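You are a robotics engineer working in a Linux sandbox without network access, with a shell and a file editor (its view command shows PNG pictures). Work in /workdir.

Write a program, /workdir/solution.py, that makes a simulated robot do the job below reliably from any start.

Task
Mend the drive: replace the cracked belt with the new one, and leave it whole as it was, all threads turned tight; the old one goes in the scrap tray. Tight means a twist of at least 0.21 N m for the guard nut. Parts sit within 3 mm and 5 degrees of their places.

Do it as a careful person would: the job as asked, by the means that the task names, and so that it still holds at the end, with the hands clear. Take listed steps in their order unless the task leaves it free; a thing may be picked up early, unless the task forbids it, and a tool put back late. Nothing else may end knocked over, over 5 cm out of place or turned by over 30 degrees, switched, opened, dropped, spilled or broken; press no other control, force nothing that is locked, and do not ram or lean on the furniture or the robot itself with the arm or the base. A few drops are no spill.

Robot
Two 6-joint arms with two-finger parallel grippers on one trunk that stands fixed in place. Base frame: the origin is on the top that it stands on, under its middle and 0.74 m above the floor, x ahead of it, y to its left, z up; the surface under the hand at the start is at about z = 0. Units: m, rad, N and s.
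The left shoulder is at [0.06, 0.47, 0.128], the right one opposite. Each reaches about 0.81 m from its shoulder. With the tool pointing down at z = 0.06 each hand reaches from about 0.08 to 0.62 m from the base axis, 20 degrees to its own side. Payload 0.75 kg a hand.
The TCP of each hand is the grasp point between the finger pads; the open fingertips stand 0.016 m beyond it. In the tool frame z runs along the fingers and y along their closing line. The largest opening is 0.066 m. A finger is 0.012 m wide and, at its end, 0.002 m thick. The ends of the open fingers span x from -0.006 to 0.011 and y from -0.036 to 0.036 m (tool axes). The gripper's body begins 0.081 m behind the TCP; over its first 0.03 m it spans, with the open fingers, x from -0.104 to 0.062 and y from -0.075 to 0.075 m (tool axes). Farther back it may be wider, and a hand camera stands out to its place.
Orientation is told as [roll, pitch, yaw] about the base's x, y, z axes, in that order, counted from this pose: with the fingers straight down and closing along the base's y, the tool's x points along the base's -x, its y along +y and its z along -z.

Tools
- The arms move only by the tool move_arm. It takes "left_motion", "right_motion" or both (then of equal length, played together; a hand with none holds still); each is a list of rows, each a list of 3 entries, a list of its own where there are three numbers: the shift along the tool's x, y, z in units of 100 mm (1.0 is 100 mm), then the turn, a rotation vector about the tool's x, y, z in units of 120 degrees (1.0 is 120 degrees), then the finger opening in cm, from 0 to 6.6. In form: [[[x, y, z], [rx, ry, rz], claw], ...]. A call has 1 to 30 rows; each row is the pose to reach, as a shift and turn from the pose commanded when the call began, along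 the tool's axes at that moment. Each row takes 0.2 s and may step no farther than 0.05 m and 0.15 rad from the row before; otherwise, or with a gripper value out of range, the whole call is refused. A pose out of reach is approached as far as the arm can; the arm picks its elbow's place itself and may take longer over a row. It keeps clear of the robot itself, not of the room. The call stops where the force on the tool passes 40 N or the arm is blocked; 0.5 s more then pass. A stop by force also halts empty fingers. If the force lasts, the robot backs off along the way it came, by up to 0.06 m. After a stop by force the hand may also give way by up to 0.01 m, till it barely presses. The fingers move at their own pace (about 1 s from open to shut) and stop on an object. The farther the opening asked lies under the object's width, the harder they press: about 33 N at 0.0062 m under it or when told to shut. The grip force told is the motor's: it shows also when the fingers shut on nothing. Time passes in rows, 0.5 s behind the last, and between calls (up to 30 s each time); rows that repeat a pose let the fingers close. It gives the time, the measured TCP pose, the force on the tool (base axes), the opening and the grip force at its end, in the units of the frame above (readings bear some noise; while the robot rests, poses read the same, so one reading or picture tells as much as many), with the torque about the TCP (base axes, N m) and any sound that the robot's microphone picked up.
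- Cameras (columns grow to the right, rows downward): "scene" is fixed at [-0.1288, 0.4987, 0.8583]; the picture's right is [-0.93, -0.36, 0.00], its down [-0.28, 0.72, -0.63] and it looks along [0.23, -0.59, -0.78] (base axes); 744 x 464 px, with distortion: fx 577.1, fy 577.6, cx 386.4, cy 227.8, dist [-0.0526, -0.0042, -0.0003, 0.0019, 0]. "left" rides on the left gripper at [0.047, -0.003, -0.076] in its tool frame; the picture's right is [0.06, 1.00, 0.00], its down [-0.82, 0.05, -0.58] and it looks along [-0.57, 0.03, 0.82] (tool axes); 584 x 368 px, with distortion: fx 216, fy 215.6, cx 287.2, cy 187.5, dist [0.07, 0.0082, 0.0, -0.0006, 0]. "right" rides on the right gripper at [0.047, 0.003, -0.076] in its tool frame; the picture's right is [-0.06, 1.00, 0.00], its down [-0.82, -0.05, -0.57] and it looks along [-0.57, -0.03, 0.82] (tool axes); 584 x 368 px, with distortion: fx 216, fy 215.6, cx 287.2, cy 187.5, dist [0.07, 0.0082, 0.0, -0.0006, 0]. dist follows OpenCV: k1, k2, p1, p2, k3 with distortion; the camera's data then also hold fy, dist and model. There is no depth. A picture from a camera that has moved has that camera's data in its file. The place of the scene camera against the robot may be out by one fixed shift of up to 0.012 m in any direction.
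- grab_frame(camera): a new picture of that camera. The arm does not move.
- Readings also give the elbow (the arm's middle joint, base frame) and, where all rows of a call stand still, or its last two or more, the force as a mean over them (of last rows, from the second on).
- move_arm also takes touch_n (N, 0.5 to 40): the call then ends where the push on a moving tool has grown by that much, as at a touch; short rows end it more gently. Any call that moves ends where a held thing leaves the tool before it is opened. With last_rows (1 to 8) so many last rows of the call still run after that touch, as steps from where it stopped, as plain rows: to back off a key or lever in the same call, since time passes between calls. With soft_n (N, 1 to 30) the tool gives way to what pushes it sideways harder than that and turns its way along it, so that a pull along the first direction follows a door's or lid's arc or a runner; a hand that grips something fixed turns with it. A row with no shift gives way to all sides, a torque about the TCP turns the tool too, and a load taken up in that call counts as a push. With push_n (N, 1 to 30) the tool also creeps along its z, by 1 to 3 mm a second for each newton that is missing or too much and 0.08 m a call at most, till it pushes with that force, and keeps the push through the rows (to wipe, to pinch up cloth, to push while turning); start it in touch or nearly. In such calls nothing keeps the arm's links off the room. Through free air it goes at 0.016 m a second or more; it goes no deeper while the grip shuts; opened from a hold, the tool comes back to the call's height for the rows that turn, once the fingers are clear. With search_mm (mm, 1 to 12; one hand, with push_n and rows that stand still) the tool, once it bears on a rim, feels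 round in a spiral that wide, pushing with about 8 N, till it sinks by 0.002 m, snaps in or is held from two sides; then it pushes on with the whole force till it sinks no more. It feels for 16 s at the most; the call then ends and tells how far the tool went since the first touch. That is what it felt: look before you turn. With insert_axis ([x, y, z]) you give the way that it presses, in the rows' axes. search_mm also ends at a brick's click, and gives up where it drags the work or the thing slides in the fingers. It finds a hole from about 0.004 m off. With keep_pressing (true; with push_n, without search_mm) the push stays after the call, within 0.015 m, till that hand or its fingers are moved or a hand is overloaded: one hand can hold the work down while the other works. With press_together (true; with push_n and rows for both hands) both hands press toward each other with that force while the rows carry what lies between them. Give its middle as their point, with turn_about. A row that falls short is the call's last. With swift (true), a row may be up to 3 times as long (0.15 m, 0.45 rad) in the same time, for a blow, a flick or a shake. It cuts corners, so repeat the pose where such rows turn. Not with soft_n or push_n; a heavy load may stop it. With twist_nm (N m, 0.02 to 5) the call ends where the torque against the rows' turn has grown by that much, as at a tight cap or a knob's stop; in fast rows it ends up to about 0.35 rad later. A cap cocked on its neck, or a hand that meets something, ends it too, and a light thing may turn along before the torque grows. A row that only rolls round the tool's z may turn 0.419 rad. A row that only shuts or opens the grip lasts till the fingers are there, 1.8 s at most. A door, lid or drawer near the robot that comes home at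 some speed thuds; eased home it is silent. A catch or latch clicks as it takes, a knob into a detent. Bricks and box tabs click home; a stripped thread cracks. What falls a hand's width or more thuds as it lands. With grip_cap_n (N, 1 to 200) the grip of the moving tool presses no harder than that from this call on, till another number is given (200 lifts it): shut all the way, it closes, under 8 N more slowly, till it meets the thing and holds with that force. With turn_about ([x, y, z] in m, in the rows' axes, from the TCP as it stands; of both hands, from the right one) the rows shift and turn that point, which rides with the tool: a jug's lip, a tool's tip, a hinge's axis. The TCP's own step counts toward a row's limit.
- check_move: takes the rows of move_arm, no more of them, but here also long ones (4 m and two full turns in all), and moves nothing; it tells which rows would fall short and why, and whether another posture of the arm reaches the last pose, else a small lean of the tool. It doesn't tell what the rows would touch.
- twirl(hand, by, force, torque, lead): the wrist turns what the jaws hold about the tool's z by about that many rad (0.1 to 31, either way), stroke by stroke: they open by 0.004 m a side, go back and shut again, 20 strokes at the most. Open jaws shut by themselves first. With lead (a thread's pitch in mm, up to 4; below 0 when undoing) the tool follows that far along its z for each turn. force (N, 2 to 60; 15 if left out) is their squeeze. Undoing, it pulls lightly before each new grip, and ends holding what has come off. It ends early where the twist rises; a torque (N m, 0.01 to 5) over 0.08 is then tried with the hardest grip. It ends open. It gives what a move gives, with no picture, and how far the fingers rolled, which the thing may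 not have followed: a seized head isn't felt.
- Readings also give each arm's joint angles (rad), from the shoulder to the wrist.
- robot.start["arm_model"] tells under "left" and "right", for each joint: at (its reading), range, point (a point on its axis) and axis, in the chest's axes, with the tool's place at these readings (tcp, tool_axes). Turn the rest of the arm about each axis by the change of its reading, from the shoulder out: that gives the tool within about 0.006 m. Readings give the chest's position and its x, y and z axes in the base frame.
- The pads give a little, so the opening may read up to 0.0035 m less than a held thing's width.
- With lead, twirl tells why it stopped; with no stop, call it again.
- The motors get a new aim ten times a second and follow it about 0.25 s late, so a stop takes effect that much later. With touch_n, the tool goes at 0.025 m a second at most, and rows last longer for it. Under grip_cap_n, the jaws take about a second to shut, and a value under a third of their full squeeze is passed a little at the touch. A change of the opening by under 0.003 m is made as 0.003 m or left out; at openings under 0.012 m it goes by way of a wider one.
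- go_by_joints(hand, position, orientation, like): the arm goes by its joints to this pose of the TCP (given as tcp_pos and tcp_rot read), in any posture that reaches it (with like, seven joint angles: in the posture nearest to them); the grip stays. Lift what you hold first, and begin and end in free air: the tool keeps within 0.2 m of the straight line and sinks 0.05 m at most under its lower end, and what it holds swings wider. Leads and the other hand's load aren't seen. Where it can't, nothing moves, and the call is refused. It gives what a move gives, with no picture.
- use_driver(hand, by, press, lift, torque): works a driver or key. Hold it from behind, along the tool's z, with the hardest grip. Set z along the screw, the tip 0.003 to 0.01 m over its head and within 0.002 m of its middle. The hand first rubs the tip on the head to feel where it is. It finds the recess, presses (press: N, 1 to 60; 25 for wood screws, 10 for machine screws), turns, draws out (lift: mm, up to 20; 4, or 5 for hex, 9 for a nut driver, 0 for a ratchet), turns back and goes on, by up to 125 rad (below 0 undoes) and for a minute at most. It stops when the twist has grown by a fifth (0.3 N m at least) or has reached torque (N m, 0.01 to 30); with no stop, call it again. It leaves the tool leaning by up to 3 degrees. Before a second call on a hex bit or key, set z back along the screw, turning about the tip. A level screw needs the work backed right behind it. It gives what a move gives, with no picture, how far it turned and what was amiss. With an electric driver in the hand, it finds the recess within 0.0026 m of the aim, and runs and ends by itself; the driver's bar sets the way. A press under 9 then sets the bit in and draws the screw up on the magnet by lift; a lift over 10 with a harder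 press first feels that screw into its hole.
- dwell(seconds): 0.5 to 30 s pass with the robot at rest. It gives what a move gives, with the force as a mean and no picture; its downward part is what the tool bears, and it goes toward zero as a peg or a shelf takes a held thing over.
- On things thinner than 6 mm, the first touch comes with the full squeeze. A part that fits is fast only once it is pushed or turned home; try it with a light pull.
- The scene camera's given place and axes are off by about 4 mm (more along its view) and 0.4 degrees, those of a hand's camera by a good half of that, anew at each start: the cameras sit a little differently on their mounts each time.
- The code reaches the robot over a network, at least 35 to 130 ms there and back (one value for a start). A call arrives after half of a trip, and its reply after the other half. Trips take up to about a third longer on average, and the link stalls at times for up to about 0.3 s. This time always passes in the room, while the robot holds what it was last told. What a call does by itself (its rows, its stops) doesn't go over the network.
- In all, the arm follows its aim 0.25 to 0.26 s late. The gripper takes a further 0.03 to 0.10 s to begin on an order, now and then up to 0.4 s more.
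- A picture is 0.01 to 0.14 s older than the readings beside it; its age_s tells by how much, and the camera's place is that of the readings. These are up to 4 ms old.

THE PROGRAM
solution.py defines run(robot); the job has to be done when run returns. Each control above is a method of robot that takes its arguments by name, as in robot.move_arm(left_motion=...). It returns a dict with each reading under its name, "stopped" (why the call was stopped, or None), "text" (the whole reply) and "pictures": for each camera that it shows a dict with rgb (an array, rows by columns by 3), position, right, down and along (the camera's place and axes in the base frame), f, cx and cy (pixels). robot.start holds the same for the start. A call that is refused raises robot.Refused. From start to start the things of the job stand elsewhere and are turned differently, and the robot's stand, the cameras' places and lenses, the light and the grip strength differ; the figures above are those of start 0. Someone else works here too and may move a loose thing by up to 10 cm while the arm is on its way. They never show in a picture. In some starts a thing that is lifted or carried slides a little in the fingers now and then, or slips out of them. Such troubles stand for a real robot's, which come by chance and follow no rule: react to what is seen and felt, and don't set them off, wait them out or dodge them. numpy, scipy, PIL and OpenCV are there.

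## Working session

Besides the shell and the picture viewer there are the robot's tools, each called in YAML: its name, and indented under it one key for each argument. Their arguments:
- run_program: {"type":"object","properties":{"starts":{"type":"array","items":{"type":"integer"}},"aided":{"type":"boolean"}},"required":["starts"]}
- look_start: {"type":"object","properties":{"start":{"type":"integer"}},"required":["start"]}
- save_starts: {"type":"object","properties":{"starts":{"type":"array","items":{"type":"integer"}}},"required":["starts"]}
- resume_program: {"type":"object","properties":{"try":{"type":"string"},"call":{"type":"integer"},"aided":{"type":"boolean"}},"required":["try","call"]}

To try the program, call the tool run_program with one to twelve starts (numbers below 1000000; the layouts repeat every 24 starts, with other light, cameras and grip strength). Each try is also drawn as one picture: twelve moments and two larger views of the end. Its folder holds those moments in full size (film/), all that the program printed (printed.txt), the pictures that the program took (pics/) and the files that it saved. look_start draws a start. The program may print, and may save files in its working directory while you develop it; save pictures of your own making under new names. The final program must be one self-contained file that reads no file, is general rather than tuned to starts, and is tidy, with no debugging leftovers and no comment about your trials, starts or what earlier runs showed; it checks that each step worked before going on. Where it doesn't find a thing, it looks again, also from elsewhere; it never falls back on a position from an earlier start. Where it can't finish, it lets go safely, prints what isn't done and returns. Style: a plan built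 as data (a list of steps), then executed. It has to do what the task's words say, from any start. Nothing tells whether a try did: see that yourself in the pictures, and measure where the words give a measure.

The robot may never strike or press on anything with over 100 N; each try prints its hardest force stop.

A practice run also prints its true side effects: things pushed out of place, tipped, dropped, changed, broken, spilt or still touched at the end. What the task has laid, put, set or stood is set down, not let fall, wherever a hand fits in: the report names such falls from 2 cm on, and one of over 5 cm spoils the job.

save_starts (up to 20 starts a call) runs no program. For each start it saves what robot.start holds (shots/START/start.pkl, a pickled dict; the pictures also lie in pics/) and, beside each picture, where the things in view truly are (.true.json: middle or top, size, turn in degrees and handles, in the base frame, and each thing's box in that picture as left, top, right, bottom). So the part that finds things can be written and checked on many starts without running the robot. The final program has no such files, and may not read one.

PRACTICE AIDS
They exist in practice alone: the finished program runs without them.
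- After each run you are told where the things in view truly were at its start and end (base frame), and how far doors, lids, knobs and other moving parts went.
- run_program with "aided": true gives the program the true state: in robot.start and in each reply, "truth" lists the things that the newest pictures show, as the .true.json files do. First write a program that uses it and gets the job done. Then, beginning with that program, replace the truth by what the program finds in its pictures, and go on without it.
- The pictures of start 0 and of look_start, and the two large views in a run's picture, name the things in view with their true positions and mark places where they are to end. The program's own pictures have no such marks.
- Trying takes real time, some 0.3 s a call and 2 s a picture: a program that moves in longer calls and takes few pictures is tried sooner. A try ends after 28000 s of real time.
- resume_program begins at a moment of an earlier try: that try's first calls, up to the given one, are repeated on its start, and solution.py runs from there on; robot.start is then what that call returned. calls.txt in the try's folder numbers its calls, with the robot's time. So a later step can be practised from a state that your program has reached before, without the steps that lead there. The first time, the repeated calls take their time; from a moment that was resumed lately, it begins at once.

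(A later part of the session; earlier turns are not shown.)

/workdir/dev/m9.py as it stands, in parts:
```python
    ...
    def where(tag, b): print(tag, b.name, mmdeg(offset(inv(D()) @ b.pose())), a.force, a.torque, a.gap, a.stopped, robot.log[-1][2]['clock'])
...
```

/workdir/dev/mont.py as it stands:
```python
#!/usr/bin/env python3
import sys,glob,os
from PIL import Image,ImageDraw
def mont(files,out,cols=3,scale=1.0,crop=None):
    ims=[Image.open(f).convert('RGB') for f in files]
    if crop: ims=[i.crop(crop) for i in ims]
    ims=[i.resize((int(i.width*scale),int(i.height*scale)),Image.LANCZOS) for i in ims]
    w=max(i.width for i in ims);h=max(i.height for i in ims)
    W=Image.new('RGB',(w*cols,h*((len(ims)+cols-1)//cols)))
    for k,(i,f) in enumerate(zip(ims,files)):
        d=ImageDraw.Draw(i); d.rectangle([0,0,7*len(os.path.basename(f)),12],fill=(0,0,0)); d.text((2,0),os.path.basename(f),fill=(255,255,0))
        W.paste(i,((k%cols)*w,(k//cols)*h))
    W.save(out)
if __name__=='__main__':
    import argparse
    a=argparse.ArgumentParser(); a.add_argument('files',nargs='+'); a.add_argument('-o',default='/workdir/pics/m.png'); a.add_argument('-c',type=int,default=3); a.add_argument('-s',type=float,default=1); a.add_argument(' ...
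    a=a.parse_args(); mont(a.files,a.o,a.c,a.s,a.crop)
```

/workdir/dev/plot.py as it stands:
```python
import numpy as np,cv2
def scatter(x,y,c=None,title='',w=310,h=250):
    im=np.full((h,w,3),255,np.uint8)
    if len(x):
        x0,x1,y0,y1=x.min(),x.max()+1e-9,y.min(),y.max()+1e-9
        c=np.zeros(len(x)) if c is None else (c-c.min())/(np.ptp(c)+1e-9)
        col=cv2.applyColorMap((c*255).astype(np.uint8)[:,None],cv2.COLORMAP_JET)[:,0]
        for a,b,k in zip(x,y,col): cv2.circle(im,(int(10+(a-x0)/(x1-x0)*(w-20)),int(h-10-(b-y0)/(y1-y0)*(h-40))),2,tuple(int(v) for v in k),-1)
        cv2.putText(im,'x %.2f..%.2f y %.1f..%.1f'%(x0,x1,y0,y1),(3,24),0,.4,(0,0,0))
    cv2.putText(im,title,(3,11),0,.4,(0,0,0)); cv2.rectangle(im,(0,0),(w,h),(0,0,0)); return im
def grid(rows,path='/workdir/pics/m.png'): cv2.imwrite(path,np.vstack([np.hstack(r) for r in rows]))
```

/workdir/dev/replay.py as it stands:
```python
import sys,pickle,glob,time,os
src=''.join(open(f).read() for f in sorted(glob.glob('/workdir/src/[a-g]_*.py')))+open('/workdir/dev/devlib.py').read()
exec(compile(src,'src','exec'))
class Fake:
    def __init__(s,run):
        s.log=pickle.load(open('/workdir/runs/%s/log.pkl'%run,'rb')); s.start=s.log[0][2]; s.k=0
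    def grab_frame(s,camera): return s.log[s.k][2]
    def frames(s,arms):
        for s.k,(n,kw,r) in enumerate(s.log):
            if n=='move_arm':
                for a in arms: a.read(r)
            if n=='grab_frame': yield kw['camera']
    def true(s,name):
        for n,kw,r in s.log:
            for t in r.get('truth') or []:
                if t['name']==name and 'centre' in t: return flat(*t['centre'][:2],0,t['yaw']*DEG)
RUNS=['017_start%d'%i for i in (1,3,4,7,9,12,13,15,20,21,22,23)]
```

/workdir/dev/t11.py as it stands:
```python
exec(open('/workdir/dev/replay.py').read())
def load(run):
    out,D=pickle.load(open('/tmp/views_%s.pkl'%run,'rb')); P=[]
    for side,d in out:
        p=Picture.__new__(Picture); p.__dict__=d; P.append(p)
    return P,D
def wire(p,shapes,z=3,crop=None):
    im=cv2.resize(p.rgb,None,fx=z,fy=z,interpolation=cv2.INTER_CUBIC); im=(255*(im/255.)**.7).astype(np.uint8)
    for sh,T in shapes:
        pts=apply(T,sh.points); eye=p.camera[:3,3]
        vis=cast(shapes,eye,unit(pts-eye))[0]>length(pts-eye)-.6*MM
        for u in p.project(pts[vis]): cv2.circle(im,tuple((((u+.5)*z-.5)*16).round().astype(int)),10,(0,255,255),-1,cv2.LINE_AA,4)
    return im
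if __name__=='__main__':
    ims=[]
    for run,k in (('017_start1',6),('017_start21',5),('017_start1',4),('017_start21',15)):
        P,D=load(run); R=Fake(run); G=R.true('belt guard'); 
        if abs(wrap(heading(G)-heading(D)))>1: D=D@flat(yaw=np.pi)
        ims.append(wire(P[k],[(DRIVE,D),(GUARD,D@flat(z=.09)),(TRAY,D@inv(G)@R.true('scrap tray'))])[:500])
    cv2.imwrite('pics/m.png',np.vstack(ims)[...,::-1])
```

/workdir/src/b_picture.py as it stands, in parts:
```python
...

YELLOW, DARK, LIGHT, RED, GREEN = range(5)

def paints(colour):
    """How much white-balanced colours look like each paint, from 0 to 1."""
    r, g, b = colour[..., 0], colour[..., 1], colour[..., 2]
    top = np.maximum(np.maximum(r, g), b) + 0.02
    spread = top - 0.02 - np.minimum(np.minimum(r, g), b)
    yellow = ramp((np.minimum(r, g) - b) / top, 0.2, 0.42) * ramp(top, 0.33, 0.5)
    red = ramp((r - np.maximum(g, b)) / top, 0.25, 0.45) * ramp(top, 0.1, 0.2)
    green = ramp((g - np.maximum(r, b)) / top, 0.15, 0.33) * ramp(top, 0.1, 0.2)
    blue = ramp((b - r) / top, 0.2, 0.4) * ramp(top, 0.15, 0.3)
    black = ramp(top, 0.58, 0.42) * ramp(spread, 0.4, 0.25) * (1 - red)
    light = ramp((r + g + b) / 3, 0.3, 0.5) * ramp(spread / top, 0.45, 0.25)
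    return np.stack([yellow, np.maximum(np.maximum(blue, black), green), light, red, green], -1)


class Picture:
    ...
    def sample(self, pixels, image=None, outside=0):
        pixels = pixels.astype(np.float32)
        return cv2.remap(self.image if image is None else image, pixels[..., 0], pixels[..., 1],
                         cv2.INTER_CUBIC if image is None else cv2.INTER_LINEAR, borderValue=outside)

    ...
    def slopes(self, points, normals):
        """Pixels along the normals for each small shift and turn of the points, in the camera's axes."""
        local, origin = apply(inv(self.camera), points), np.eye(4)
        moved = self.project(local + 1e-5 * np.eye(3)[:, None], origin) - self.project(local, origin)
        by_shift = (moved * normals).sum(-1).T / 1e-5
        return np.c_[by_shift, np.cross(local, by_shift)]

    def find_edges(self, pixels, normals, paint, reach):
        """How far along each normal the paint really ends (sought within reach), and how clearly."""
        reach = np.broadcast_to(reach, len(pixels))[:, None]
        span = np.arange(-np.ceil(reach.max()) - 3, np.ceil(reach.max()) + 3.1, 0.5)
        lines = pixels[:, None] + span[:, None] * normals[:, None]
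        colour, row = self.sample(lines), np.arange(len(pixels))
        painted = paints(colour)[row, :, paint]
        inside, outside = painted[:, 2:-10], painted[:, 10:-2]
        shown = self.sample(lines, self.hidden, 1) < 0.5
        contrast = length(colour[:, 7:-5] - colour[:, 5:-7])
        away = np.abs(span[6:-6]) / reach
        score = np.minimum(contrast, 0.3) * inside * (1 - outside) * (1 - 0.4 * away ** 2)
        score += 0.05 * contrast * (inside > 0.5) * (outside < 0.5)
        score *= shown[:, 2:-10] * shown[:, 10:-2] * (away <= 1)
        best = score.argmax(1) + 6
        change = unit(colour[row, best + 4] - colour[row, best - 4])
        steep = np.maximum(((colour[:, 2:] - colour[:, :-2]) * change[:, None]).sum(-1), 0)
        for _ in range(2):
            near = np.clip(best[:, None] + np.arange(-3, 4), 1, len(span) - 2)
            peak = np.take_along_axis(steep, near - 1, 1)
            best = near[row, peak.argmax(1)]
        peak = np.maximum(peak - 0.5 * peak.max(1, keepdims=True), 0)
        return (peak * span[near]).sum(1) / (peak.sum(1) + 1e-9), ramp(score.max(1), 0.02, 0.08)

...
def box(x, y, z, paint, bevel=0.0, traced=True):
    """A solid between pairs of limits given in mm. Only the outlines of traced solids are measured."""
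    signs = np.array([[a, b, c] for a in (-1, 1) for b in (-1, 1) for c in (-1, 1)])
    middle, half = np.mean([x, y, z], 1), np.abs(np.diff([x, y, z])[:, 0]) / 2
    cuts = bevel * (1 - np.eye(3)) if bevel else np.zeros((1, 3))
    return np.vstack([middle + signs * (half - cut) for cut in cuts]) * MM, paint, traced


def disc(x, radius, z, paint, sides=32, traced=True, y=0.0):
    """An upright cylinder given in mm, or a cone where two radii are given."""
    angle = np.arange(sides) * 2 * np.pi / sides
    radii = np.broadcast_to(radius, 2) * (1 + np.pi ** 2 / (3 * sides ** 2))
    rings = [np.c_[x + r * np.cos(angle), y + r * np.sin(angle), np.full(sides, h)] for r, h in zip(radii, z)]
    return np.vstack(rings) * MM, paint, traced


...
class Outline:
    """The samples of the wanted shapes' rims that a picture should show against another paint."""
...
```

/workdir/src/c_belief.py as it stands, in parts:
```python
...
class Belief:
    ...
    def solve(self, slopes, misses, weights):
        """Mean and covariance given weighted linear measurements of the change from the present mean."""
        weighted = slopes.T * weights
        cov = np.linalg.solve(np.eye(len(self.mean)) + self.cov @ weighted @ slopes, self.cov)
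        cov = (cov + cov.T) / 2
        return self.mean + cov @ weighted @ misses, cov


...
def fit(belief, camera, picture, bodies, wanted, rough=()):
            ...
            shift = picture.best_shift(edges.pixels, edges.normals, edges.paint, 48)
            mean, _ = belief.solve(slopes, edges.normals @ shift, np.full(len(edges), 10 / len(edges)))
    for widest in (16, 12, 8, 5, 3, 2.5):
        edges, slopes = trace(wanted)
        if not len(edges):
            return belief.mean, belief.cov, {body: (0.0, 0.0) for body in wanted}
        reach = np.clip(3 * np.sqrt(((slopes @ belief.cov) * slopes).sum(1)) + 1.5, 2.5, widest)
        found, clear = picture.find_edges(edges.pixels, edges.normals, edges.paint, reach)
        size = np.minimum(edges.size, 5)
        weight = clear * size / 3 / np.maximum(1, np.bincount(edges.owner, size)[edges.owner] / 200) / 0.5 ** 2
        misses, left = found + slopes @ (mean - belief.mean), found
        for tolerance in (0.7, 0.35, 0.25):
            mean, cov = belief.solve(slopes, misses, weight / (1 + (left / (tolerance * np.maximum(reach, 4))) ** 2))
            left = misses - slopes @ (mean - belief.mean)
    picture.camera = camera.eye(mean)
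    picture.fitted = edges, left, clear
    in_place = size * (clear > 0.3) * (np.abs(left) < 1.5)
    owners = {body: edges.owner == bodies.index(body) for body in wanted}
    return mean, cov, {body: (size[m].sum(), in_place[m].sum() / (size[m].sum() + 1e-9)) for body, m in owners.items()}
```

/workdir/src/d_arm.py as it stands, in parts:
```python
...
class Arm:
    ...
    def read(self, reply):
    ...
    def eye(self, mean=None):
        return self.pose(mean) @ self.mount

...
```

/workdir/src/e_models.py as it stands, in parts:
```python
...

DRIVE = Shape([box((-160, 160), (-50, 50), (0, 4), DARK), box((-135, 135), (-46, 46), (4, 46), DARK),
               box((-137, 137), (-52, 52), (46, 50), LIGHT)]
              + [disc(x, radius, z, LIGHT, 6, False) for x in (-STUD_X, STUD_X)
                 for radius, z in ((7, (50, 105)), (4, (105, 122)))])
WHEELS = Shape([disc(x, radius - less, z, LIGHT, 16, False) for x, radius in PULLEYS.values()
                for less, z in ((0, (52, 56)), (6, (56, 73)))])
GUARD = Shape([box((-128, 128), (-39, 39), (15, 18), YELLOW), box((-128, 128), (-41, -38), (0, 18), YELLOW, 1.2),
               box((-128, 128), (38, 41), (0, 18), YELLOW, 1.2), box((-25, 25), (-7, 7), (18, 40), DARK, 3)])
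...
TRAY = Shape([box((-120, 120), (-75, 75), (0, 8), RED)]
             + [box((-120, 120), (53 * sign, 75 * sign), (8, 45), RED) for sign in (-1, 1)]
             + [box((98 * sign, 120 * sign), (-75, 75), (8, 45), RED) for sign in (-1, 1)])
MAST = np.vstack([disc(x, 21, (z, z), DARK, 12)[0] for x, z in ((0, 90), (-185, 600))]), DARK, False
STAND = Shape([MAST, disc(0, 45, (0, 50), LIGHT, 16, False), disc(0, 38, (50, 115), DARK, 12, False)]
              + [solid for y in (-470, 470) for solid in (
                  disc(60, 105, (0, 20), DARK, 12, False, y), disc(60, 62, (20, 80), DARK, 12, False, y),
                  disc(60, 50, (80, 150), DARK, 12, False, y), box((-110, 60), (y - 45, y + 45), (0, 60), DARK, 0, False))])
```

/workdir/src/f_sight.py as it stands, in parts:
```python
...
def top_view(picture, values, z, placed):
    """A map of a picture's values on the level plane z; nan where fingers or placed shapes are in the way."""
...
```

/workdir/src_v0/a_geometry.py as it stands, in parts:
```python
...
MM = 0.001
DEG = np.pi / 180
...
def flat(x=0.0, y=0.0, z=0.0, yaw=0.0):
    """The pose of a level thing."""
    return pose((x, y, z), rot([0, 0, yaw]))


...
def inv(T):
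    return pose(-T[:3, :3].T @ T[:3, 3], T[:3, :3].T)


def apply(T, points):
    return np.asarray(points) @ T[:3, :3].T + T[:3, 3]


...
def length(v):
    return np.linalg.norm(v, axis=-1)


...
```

View /workdir/pics/m.png

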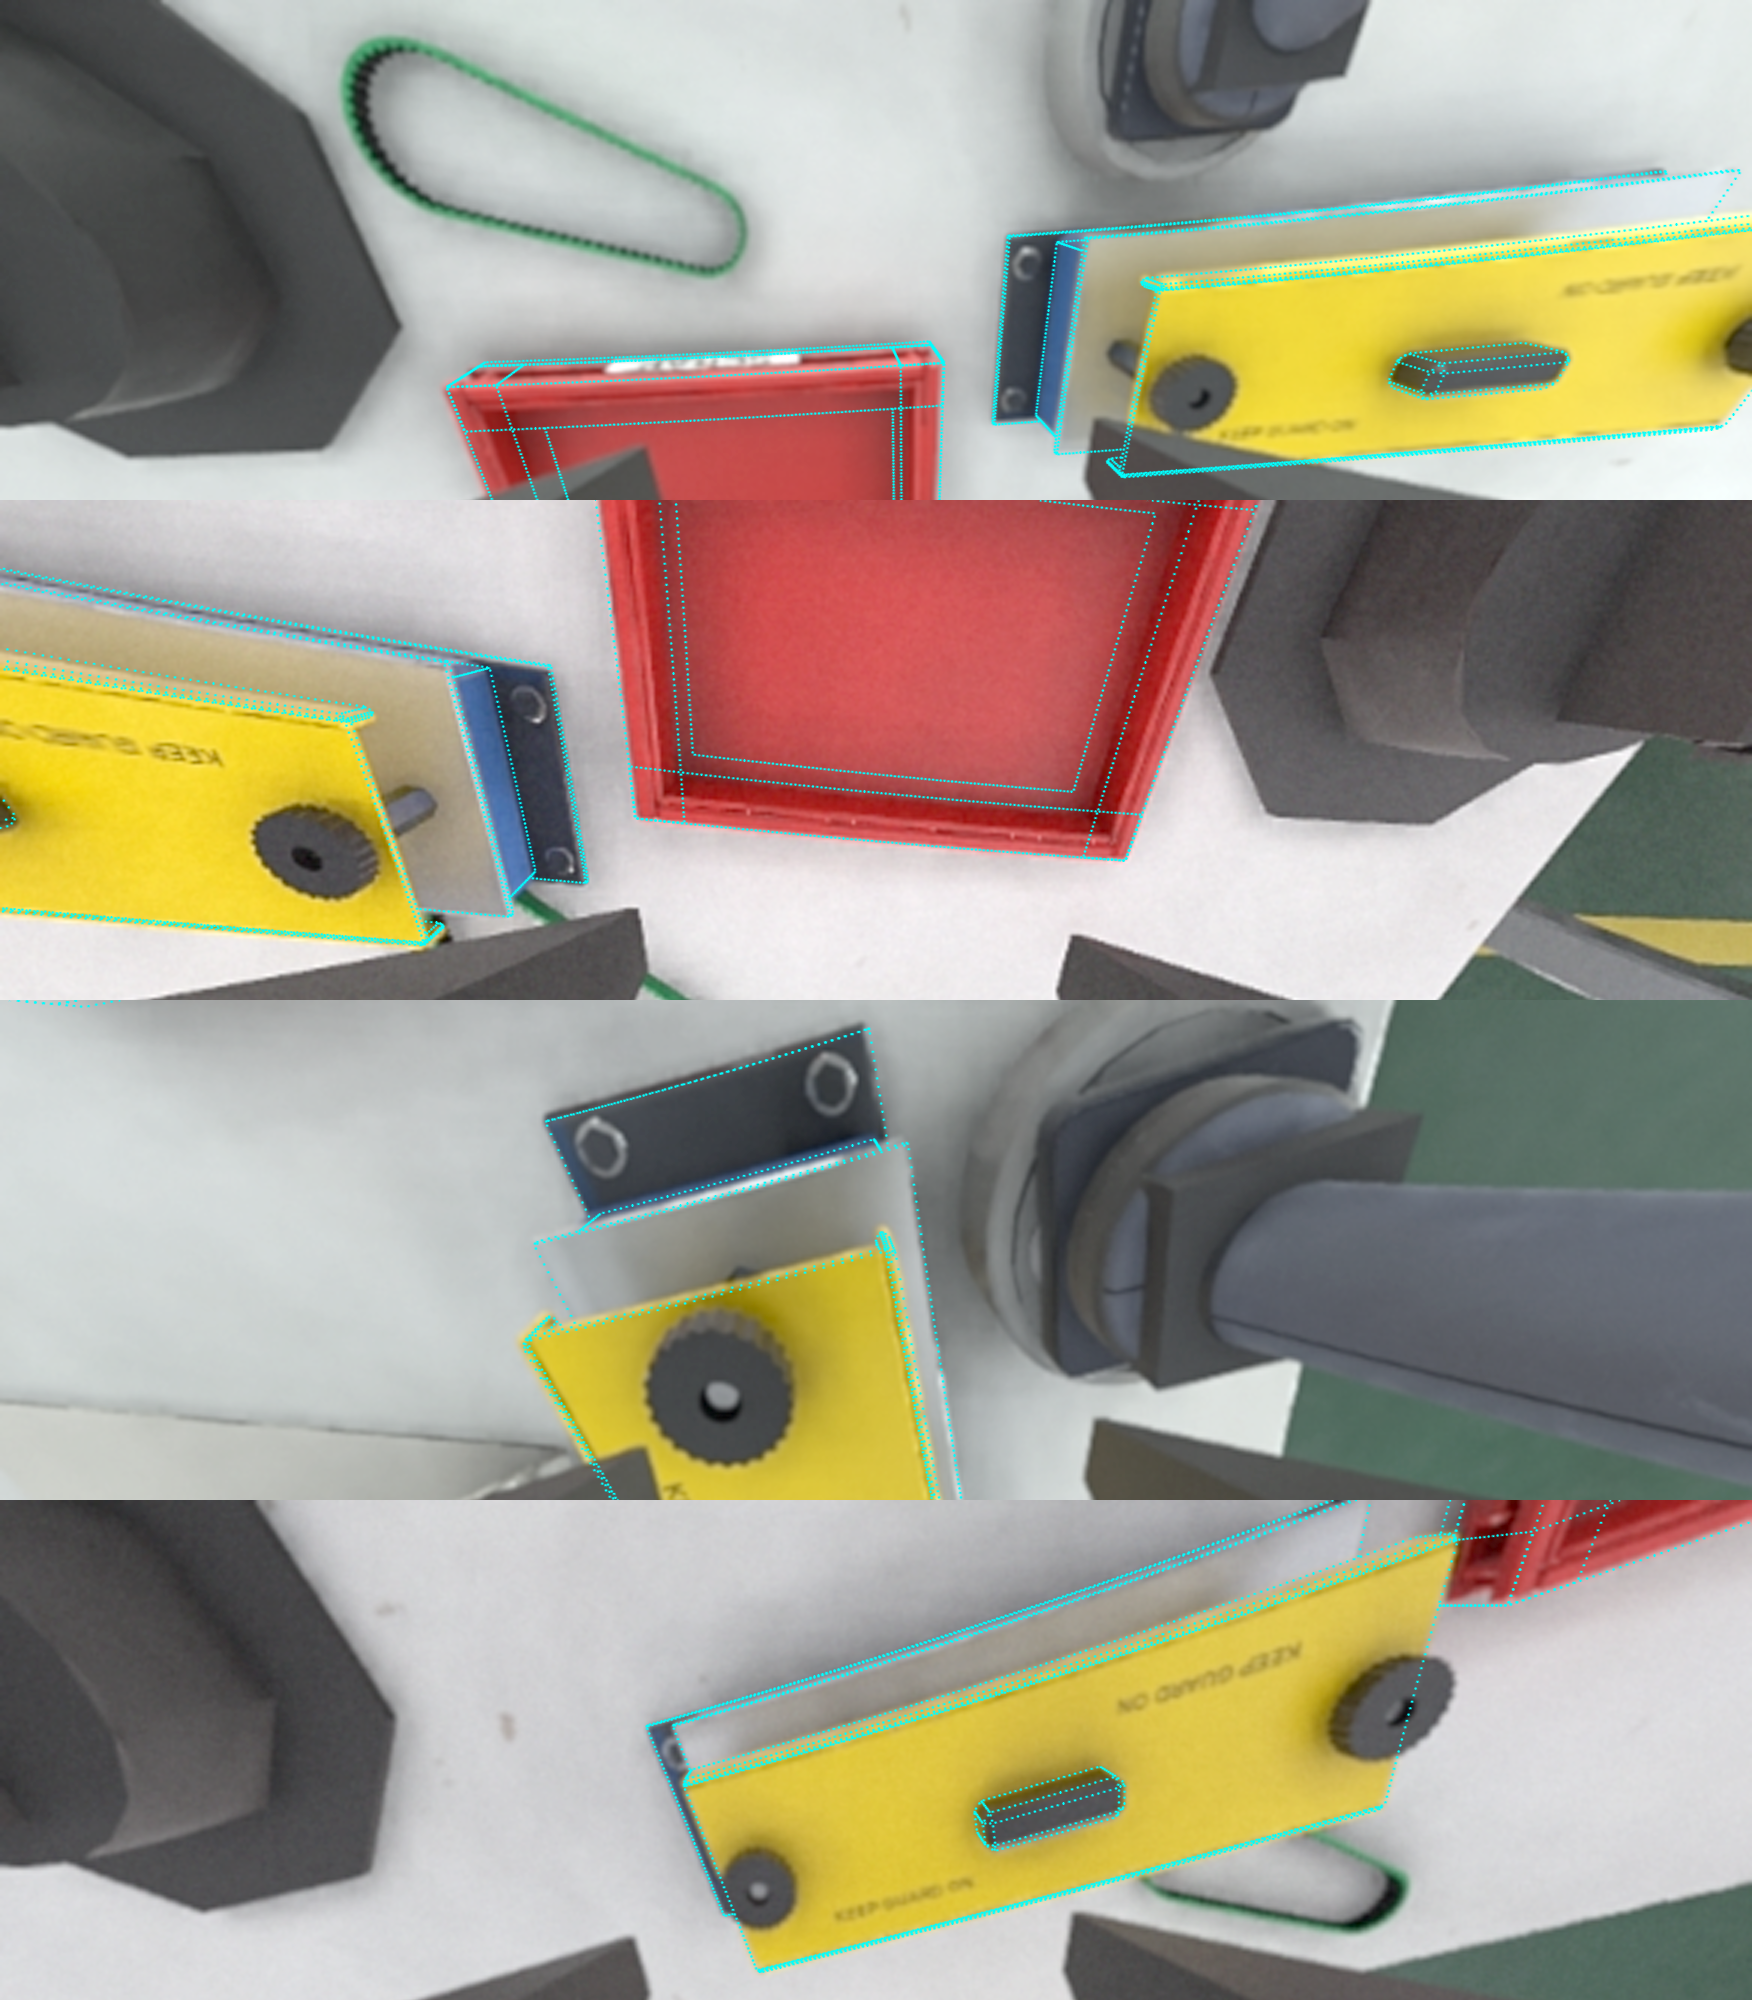

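```bash
cd /workdir && ls runs/013_start0/pics/*.png runs/014_start0/pics/*.png | xargs -n1 basename | tr '\n' ' '; python3 dev/mont.py $(ls runs/013_start0/pics/*right.png | sed -n '3p;5p;6p;12p') $(ls runs/014_start0/pics/*right.png | sed -n '2p;4p') -c 2 -s 1.5
```

```text
233_left.png 239_right.png 241_right.png 243_right.png 245_right.png 247_right.png 260_right.png 262_right.png 264_right.png 266_right.png 268_right.png 270_right.png 271_scene.png 273_scene.png 278_right.png 285_right.png 294_right.png 300_right.png 306_right.png 320_right.png 327_right.png 334_right.png 
```

View /workdir/pics/m.png

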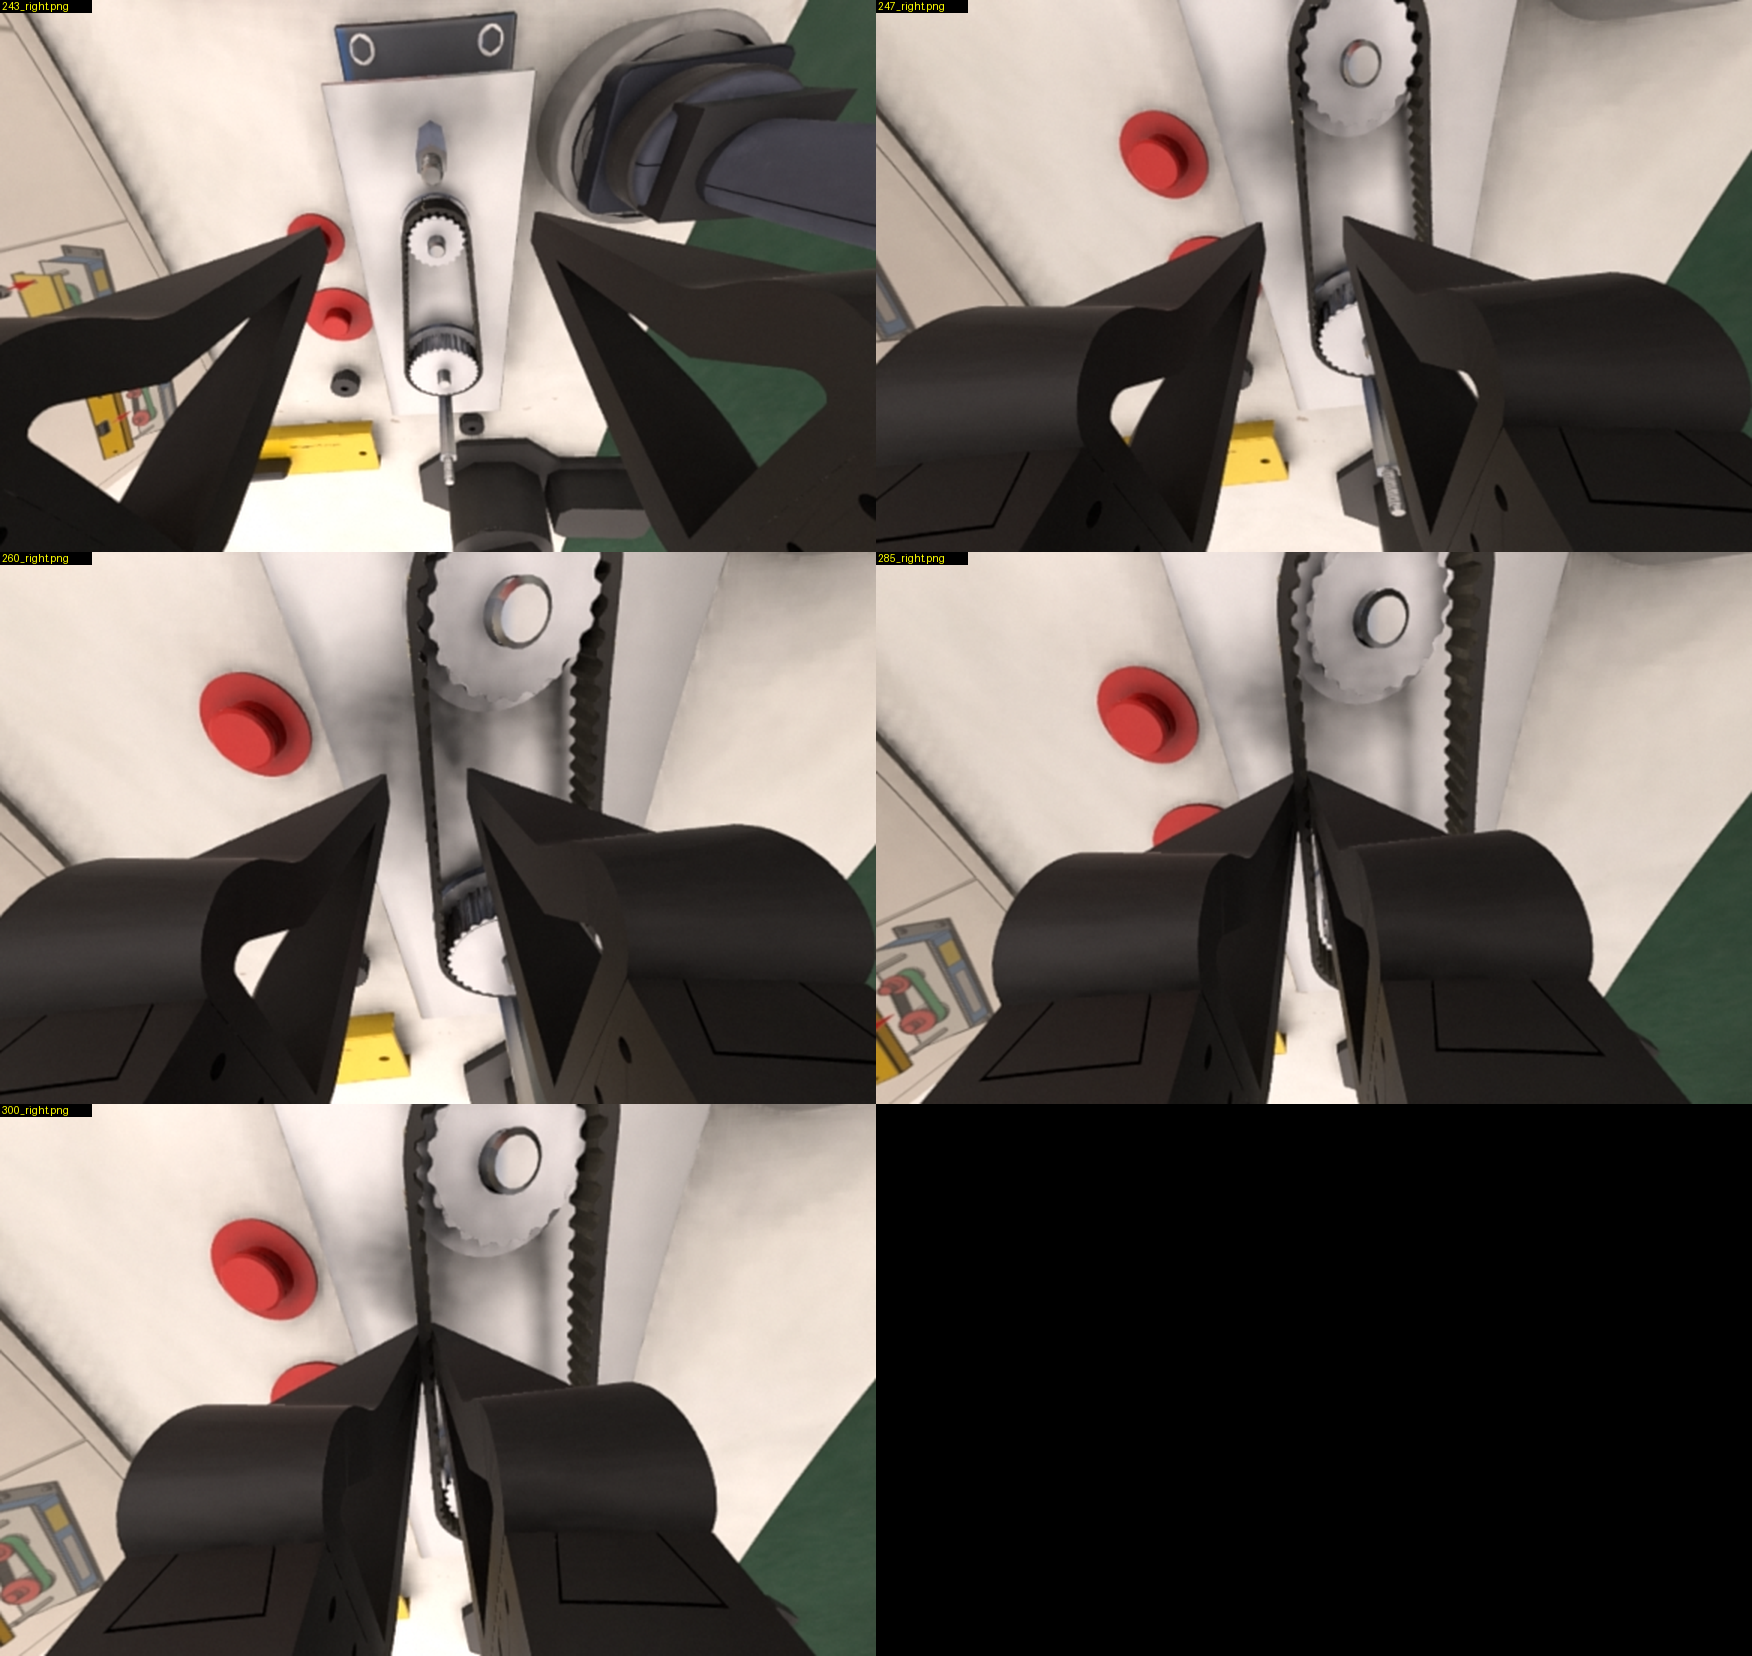

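```bash
cd /workdir && python3 - <<'E'
p='src/b_picture.py'; s=open(p).read()
s=s.replace('YELLOW, DARK, LIGHT, RED, GREEN = range(5)','YELLOW, DARK, LIGHT, METAL, RED, GREEN = range(6)')
s=s.replace('green), light, red, green], -1)','green), light, light, red, green], -1)')
s=s.replace('''        inside, outside = painted[:, 2:-10], painted[:, 10:-2]
''','''        inside, outside = painted[:, 2:-10], painted[:, 10:-2] * (paint != METAL)[:, None]
''')
open(p,'w').write(s)
p='src/e_models.py'; s=open(p).read()
s=s.replace("box((-137, 137), (-52, 52), (46, 50), LIGHT)","box((-137, 137), (-52, 52), (46, 50), METAL)")
s=s.replace("box((-135, 135), (-46, 46), (4, 46), DARK)","box((-135, 135), (-46, 46), (4, 46), DARK, 0, False)")
s=s.replace("disc(x, radius, z, LIGHT, 6, False)","disc(x, radius, z, METAL, 6, False)").replace("radius - less, z, LIGHT","radius - less, z, METAL")
s=s.replace("(53 * sign, 75 * sign)","(63 * sign, 75 * sign)").replace("(98 * sign, 120 * sign)","(108 * sign, 120 * sign)")
open(p,'w').write(s)
p='src/c_belief.py'; s=open(p).read()
s=s.replace('''    in_place = size * (clear > 0.3)''','''    size = size * ((clear > 0.3) | (edges.paint != METAL))
    in_place = size * (clear > 0.3)''')
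open(p,'w').write(s)
E
cat > dev/t12.py <<'E'
exec(open('/workdir/dev/t11.py').read().split("if __name__")[0])
import collections
acc=collections.defaultdict(list)
for run in RUNS:
    P,D=load(run); placed=[(DRIVE,D),(GUARD,D@flat(z=.09)),(STAND,np.eye(4)),(WHEELS,D)]
    for k,p in enumerate(P):
        if k%9<2: continue
        e=Outline(p,placed,[0,1])
        if len(e)<20: continue
        f,c=p.find_edges(e.pixels,e.normals,e.paint,4); J=p.slopes(e.points,e.normals)
        g=(e.paint!=METAL)&(c>.5)
        if g.sum()<60: continue
        d=np.zeros(6)
        for _ in range(4):
            w=g/(1+((f-J@d)/.7)**2); d=np.linalg.solve((J.T*w)@J+np.diag([1e6]*3+[1e5]*3)*10,(J.T*w)@f)
        r=f-J@d; L=apply(inv(D),e.points)/MM; dist=length(e.points-p.camera[:3,3])
        for i in np.nonzero((e.owner==0)&(dist<.3))[0]:
            side='end' if abs(abs(L[i,0])-(137 if e.paint[i]==METAL else 160))<.01 else 'long'
            acc[(int(e.paint[i]),side,round(L[i,2]))].append((r[i],c[i],dist[i]))
for k,v in sorted(acc.items()):
    v=np.array(v); m=v[:,1]>.3
    if len(v)>100: print(k,len(v),'clear %.2f'%m.mean(),'resid px pct',np.percentile(v[m,0],[10,25,50,75,90]).round(2),'dist',v[:,2].mean().round(2))
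E
python3 dev/t12.py
```

```text
(1, 'end', 0) 1130 clear 1.00 resid px pct [-0.19 -0.06  0.08  0.25  0.47] dist 0.27
(1, 'end', 4) 417 clear 0.99 resid px pct [0.02 0.13 0.3  0.43 0.52] dist 0.27
(1, 'long', 4) 756 clear 0.98 resid px pct [-0.59 -0.11  0.1   0.25  0.4 ] dist 0.27
(3, 'end', 46) 1611 clear 1.00 resid px pct [-1.2  -0.28  0.04  0.4   0.67] dist 0.24
(3, 'end', 50) 304 clear 0.98 resid px pct [-0.98 -0.37 -0.01  0.3   0.47] dist 0.22
(3, 'long', 46) 214 clear 0.96 resid px pct [-1.72 -1.08 -0.73 -0.    0.46] dist 0.24
(3, 'long', 50) 2644 clear 0.89 resid px pct [-1.81 -1.39 -0.68  0.35  0.68] dist 0.24
```

```bash
cd /workdir && cat > dev/t13.py <<'E'
exec(open('/workdir/dev/t11.py').read().split("if __name__")[0])
exec(open('/workdir/dev/plot.py').read())
rows=[]; strips=[]
for run in RUNS:
    P,D=load(run); placed=[(DRIVE,D),(GUARD,D@flat(z=.09)),(STAND,np.eye(4)),(WHEELS,D)]
    for k,p in enumerate(P):
        if k%9<2: continue
        e=Outline(p,placed,[0,1])
        if len(e)<20: continue
        f,c=p.find_edges(e.pixels,e.normals,e.paint,4); J=p.slopes(e.points,e.normals)
        g=(e.paint!=METAL)&(c>.5)
        if g.sum()<60: continue
        d=np.zeros(6)
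        for _ in range(4):
            w=g/(1+((f-J@d)/.7)**2); d=np.linalg.solve((J.T*w)@J+np.diag([1e6]*3+[1e5]*3)*10,(J.T*w)@f)
        r=f-J@d; L=apply(inv(D),e.points)/MM; dist=length(e.points-p.camera[:3,3]); eye=apply(inv(D),p.camera[:3,3])/MM
        m=(e.paint==METAL)&(abs(abs(L[:,1])-52)<.01)&(dist<.26)
        for sg in (-1,1):
            i=np.nonzero(m&(L[:,1]*sg>0))[0]
            if len(i)>15:
                span=np.arange(-6,6.1,.25); prof=p.sample(e.pixels[i,None]+(span+(J@d)[i,None])[...,None]*e.normals[i,None]).mean(0).mean(-1)
                ang=np.arctan2(52-eye[1]*sg,eye[2]-50)/DEG
                strips.append((ang,prof,np.median(r[i]),dist[i].mean(),run,k))
strips.sort(key=lambda s:s[0])
T=[scatter(np.arange(-6,6.1,.25),s[1]*100,None,'ang %.0f r %.1f d %.2f %s'%(s[0],s[2],s[3],s[4][9:]),w=230,h=130) for s in strips]
T=T[::max(1,len(T)//42)][:42]; T+= [T[0]*0]*(-len(T)%7)
grid([T[i:i+7] for i in range(0,len(T),7)])
E
python3 dev/t13.py
```

```text
(no output)
```

View /workdir/pics/m.png

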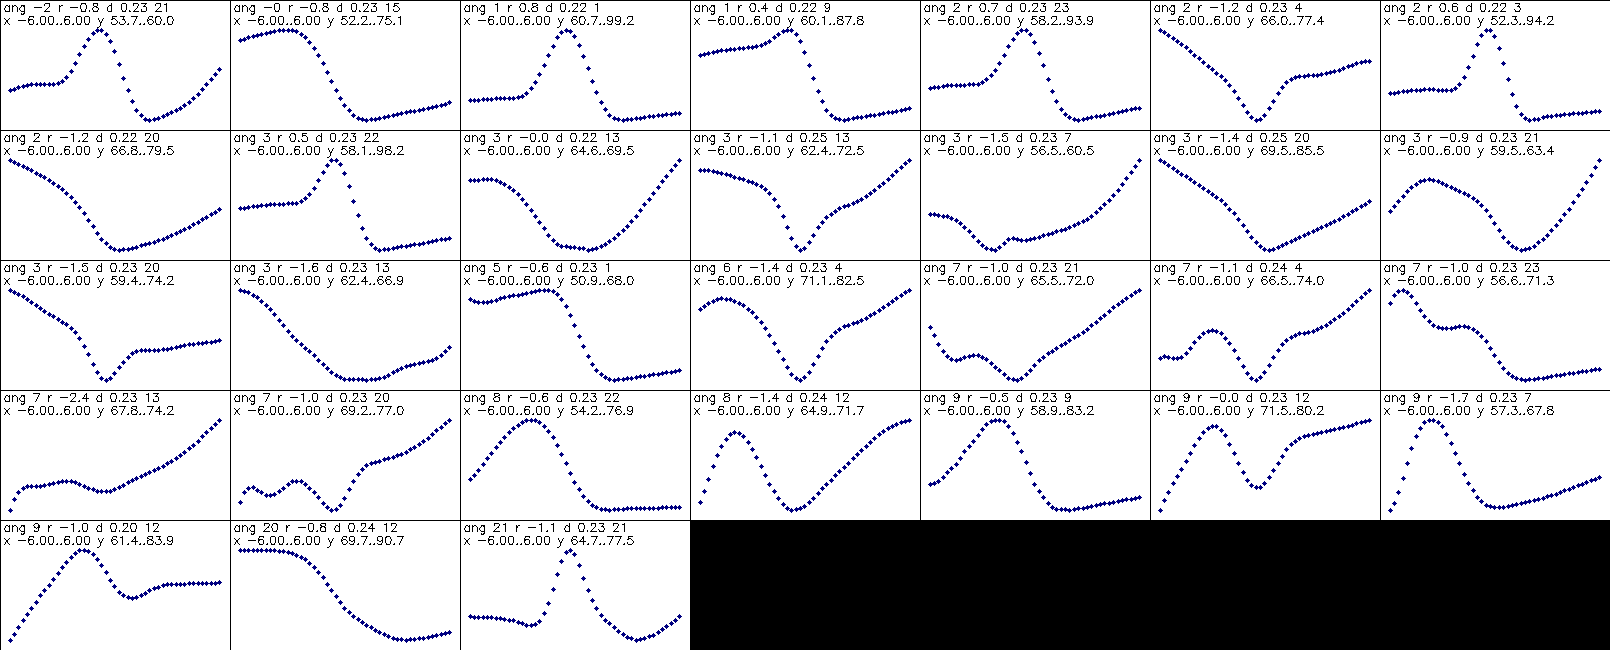

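```bash
cd /workdir && python3 - <<'E'
p='src/c_belief.py'; s=open(p).read()
s=s.replace('''    size = size * ((clear > 0.3) | (edges.paint != METAL))
''','')
s=s.replace('''        size = np.minimum(edges.size, 5)
''','''        size = np.minimum(edges.size, 5) * np.where(edges.paint == METAL, 0.02, 1)
''')
open(p,'w').write(s)
p='src/e_models.py'; s=open(p).read()
s=s.replace("(-52, 52), (46, 50)","(-51.6, 51.6), (46, 50)")
open(p,'w').write(s)
E
cat > dev/t14.py <<'E'
exec(open('/workdir/dev/t11.py').read().split("if __name__")[0])
def looks(p):
    grey=p.image.mean(-1)
    rough=np.abs(cv2.GaussianBlur(grey,(0,0),1)-cv2.GaussianBlur(grey,(0,0),3))/(grey+.1)
    pa=paints(p.image)
    top=p.image.max(-1); tint=(top-p.image.min(-1))/(top+.02)
    blank=(grey>.42)&(tint<.15)&(rough<.022)
    floor=(p.image[...,1]>1.15*p.image[...,0])&(grey<.5)
    return blank,floor
tiles=[]
for run in RUNS:
    P,D=load(run); R=Fake(run); G=R.true('belt guard')
    placed=[(DRIVE,D),(GUARD,D@flat(z=.09)),(STAND,np.eye(4)),(TRAY,R.true('scrap tray'))] if R.true('scrap tray') is not None else [(DRIVE,D),(GUARD,D@flat(z=.09)),(STAND,np.eye(4))]
    votes=np.zeros((3,)+CELLS.shape[:2])
    for k,p in enumerate(P):
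        b,f=looks(p); v=top_view(p,b+2.*f,0,placed)
        eye=p.camera[:3,3]; w=(eye[2]/np.hypot(length(CELLS-eye[:2]),eye[2]))**4*(length(CELLS-eye[:2])<1.7*eye[2])
        votes[0]+=w*(np.abs(v-1)<.3); votes[1]+=w*(v>1.7); votes[2]+=w*np.isfinite(v)
    im=np.dstack([votes[0],votes[0]+votes[1]*.5,votes[0]])/(votes[2][...,None]+1e-9)*255
    im[votes[2]==0]=(90,60,60); im=cv2.resize(im.astype(np.uint8)[::-1,::-1],None,fx=1.6,fy=1.6,interpolation=0)
    Lf=R.true('leaflet')
    if Lf is not None:
        c=apply(Lf,[[-.21,-.0965,0],[.21,-.0965,0],[.21,.0965,0],[-.21,.0965,0]]); cv2.polylines(im,[(np.c_[.75-c[:,1],.7-c[:,0]]/GRID*1.6).astype(int)],True,(0,0,255))
    cv2.putText(im,run[9:],(5,25),0,1,(0,255,255),2); tiles.append(im)
cv2.imwrite('pics/m.png',np.vstack([np.hstack(tiles[i:i+3]) for i in range(0,12,3)]))
E
python3 dev/t14.py
```

```text
(no output)
```

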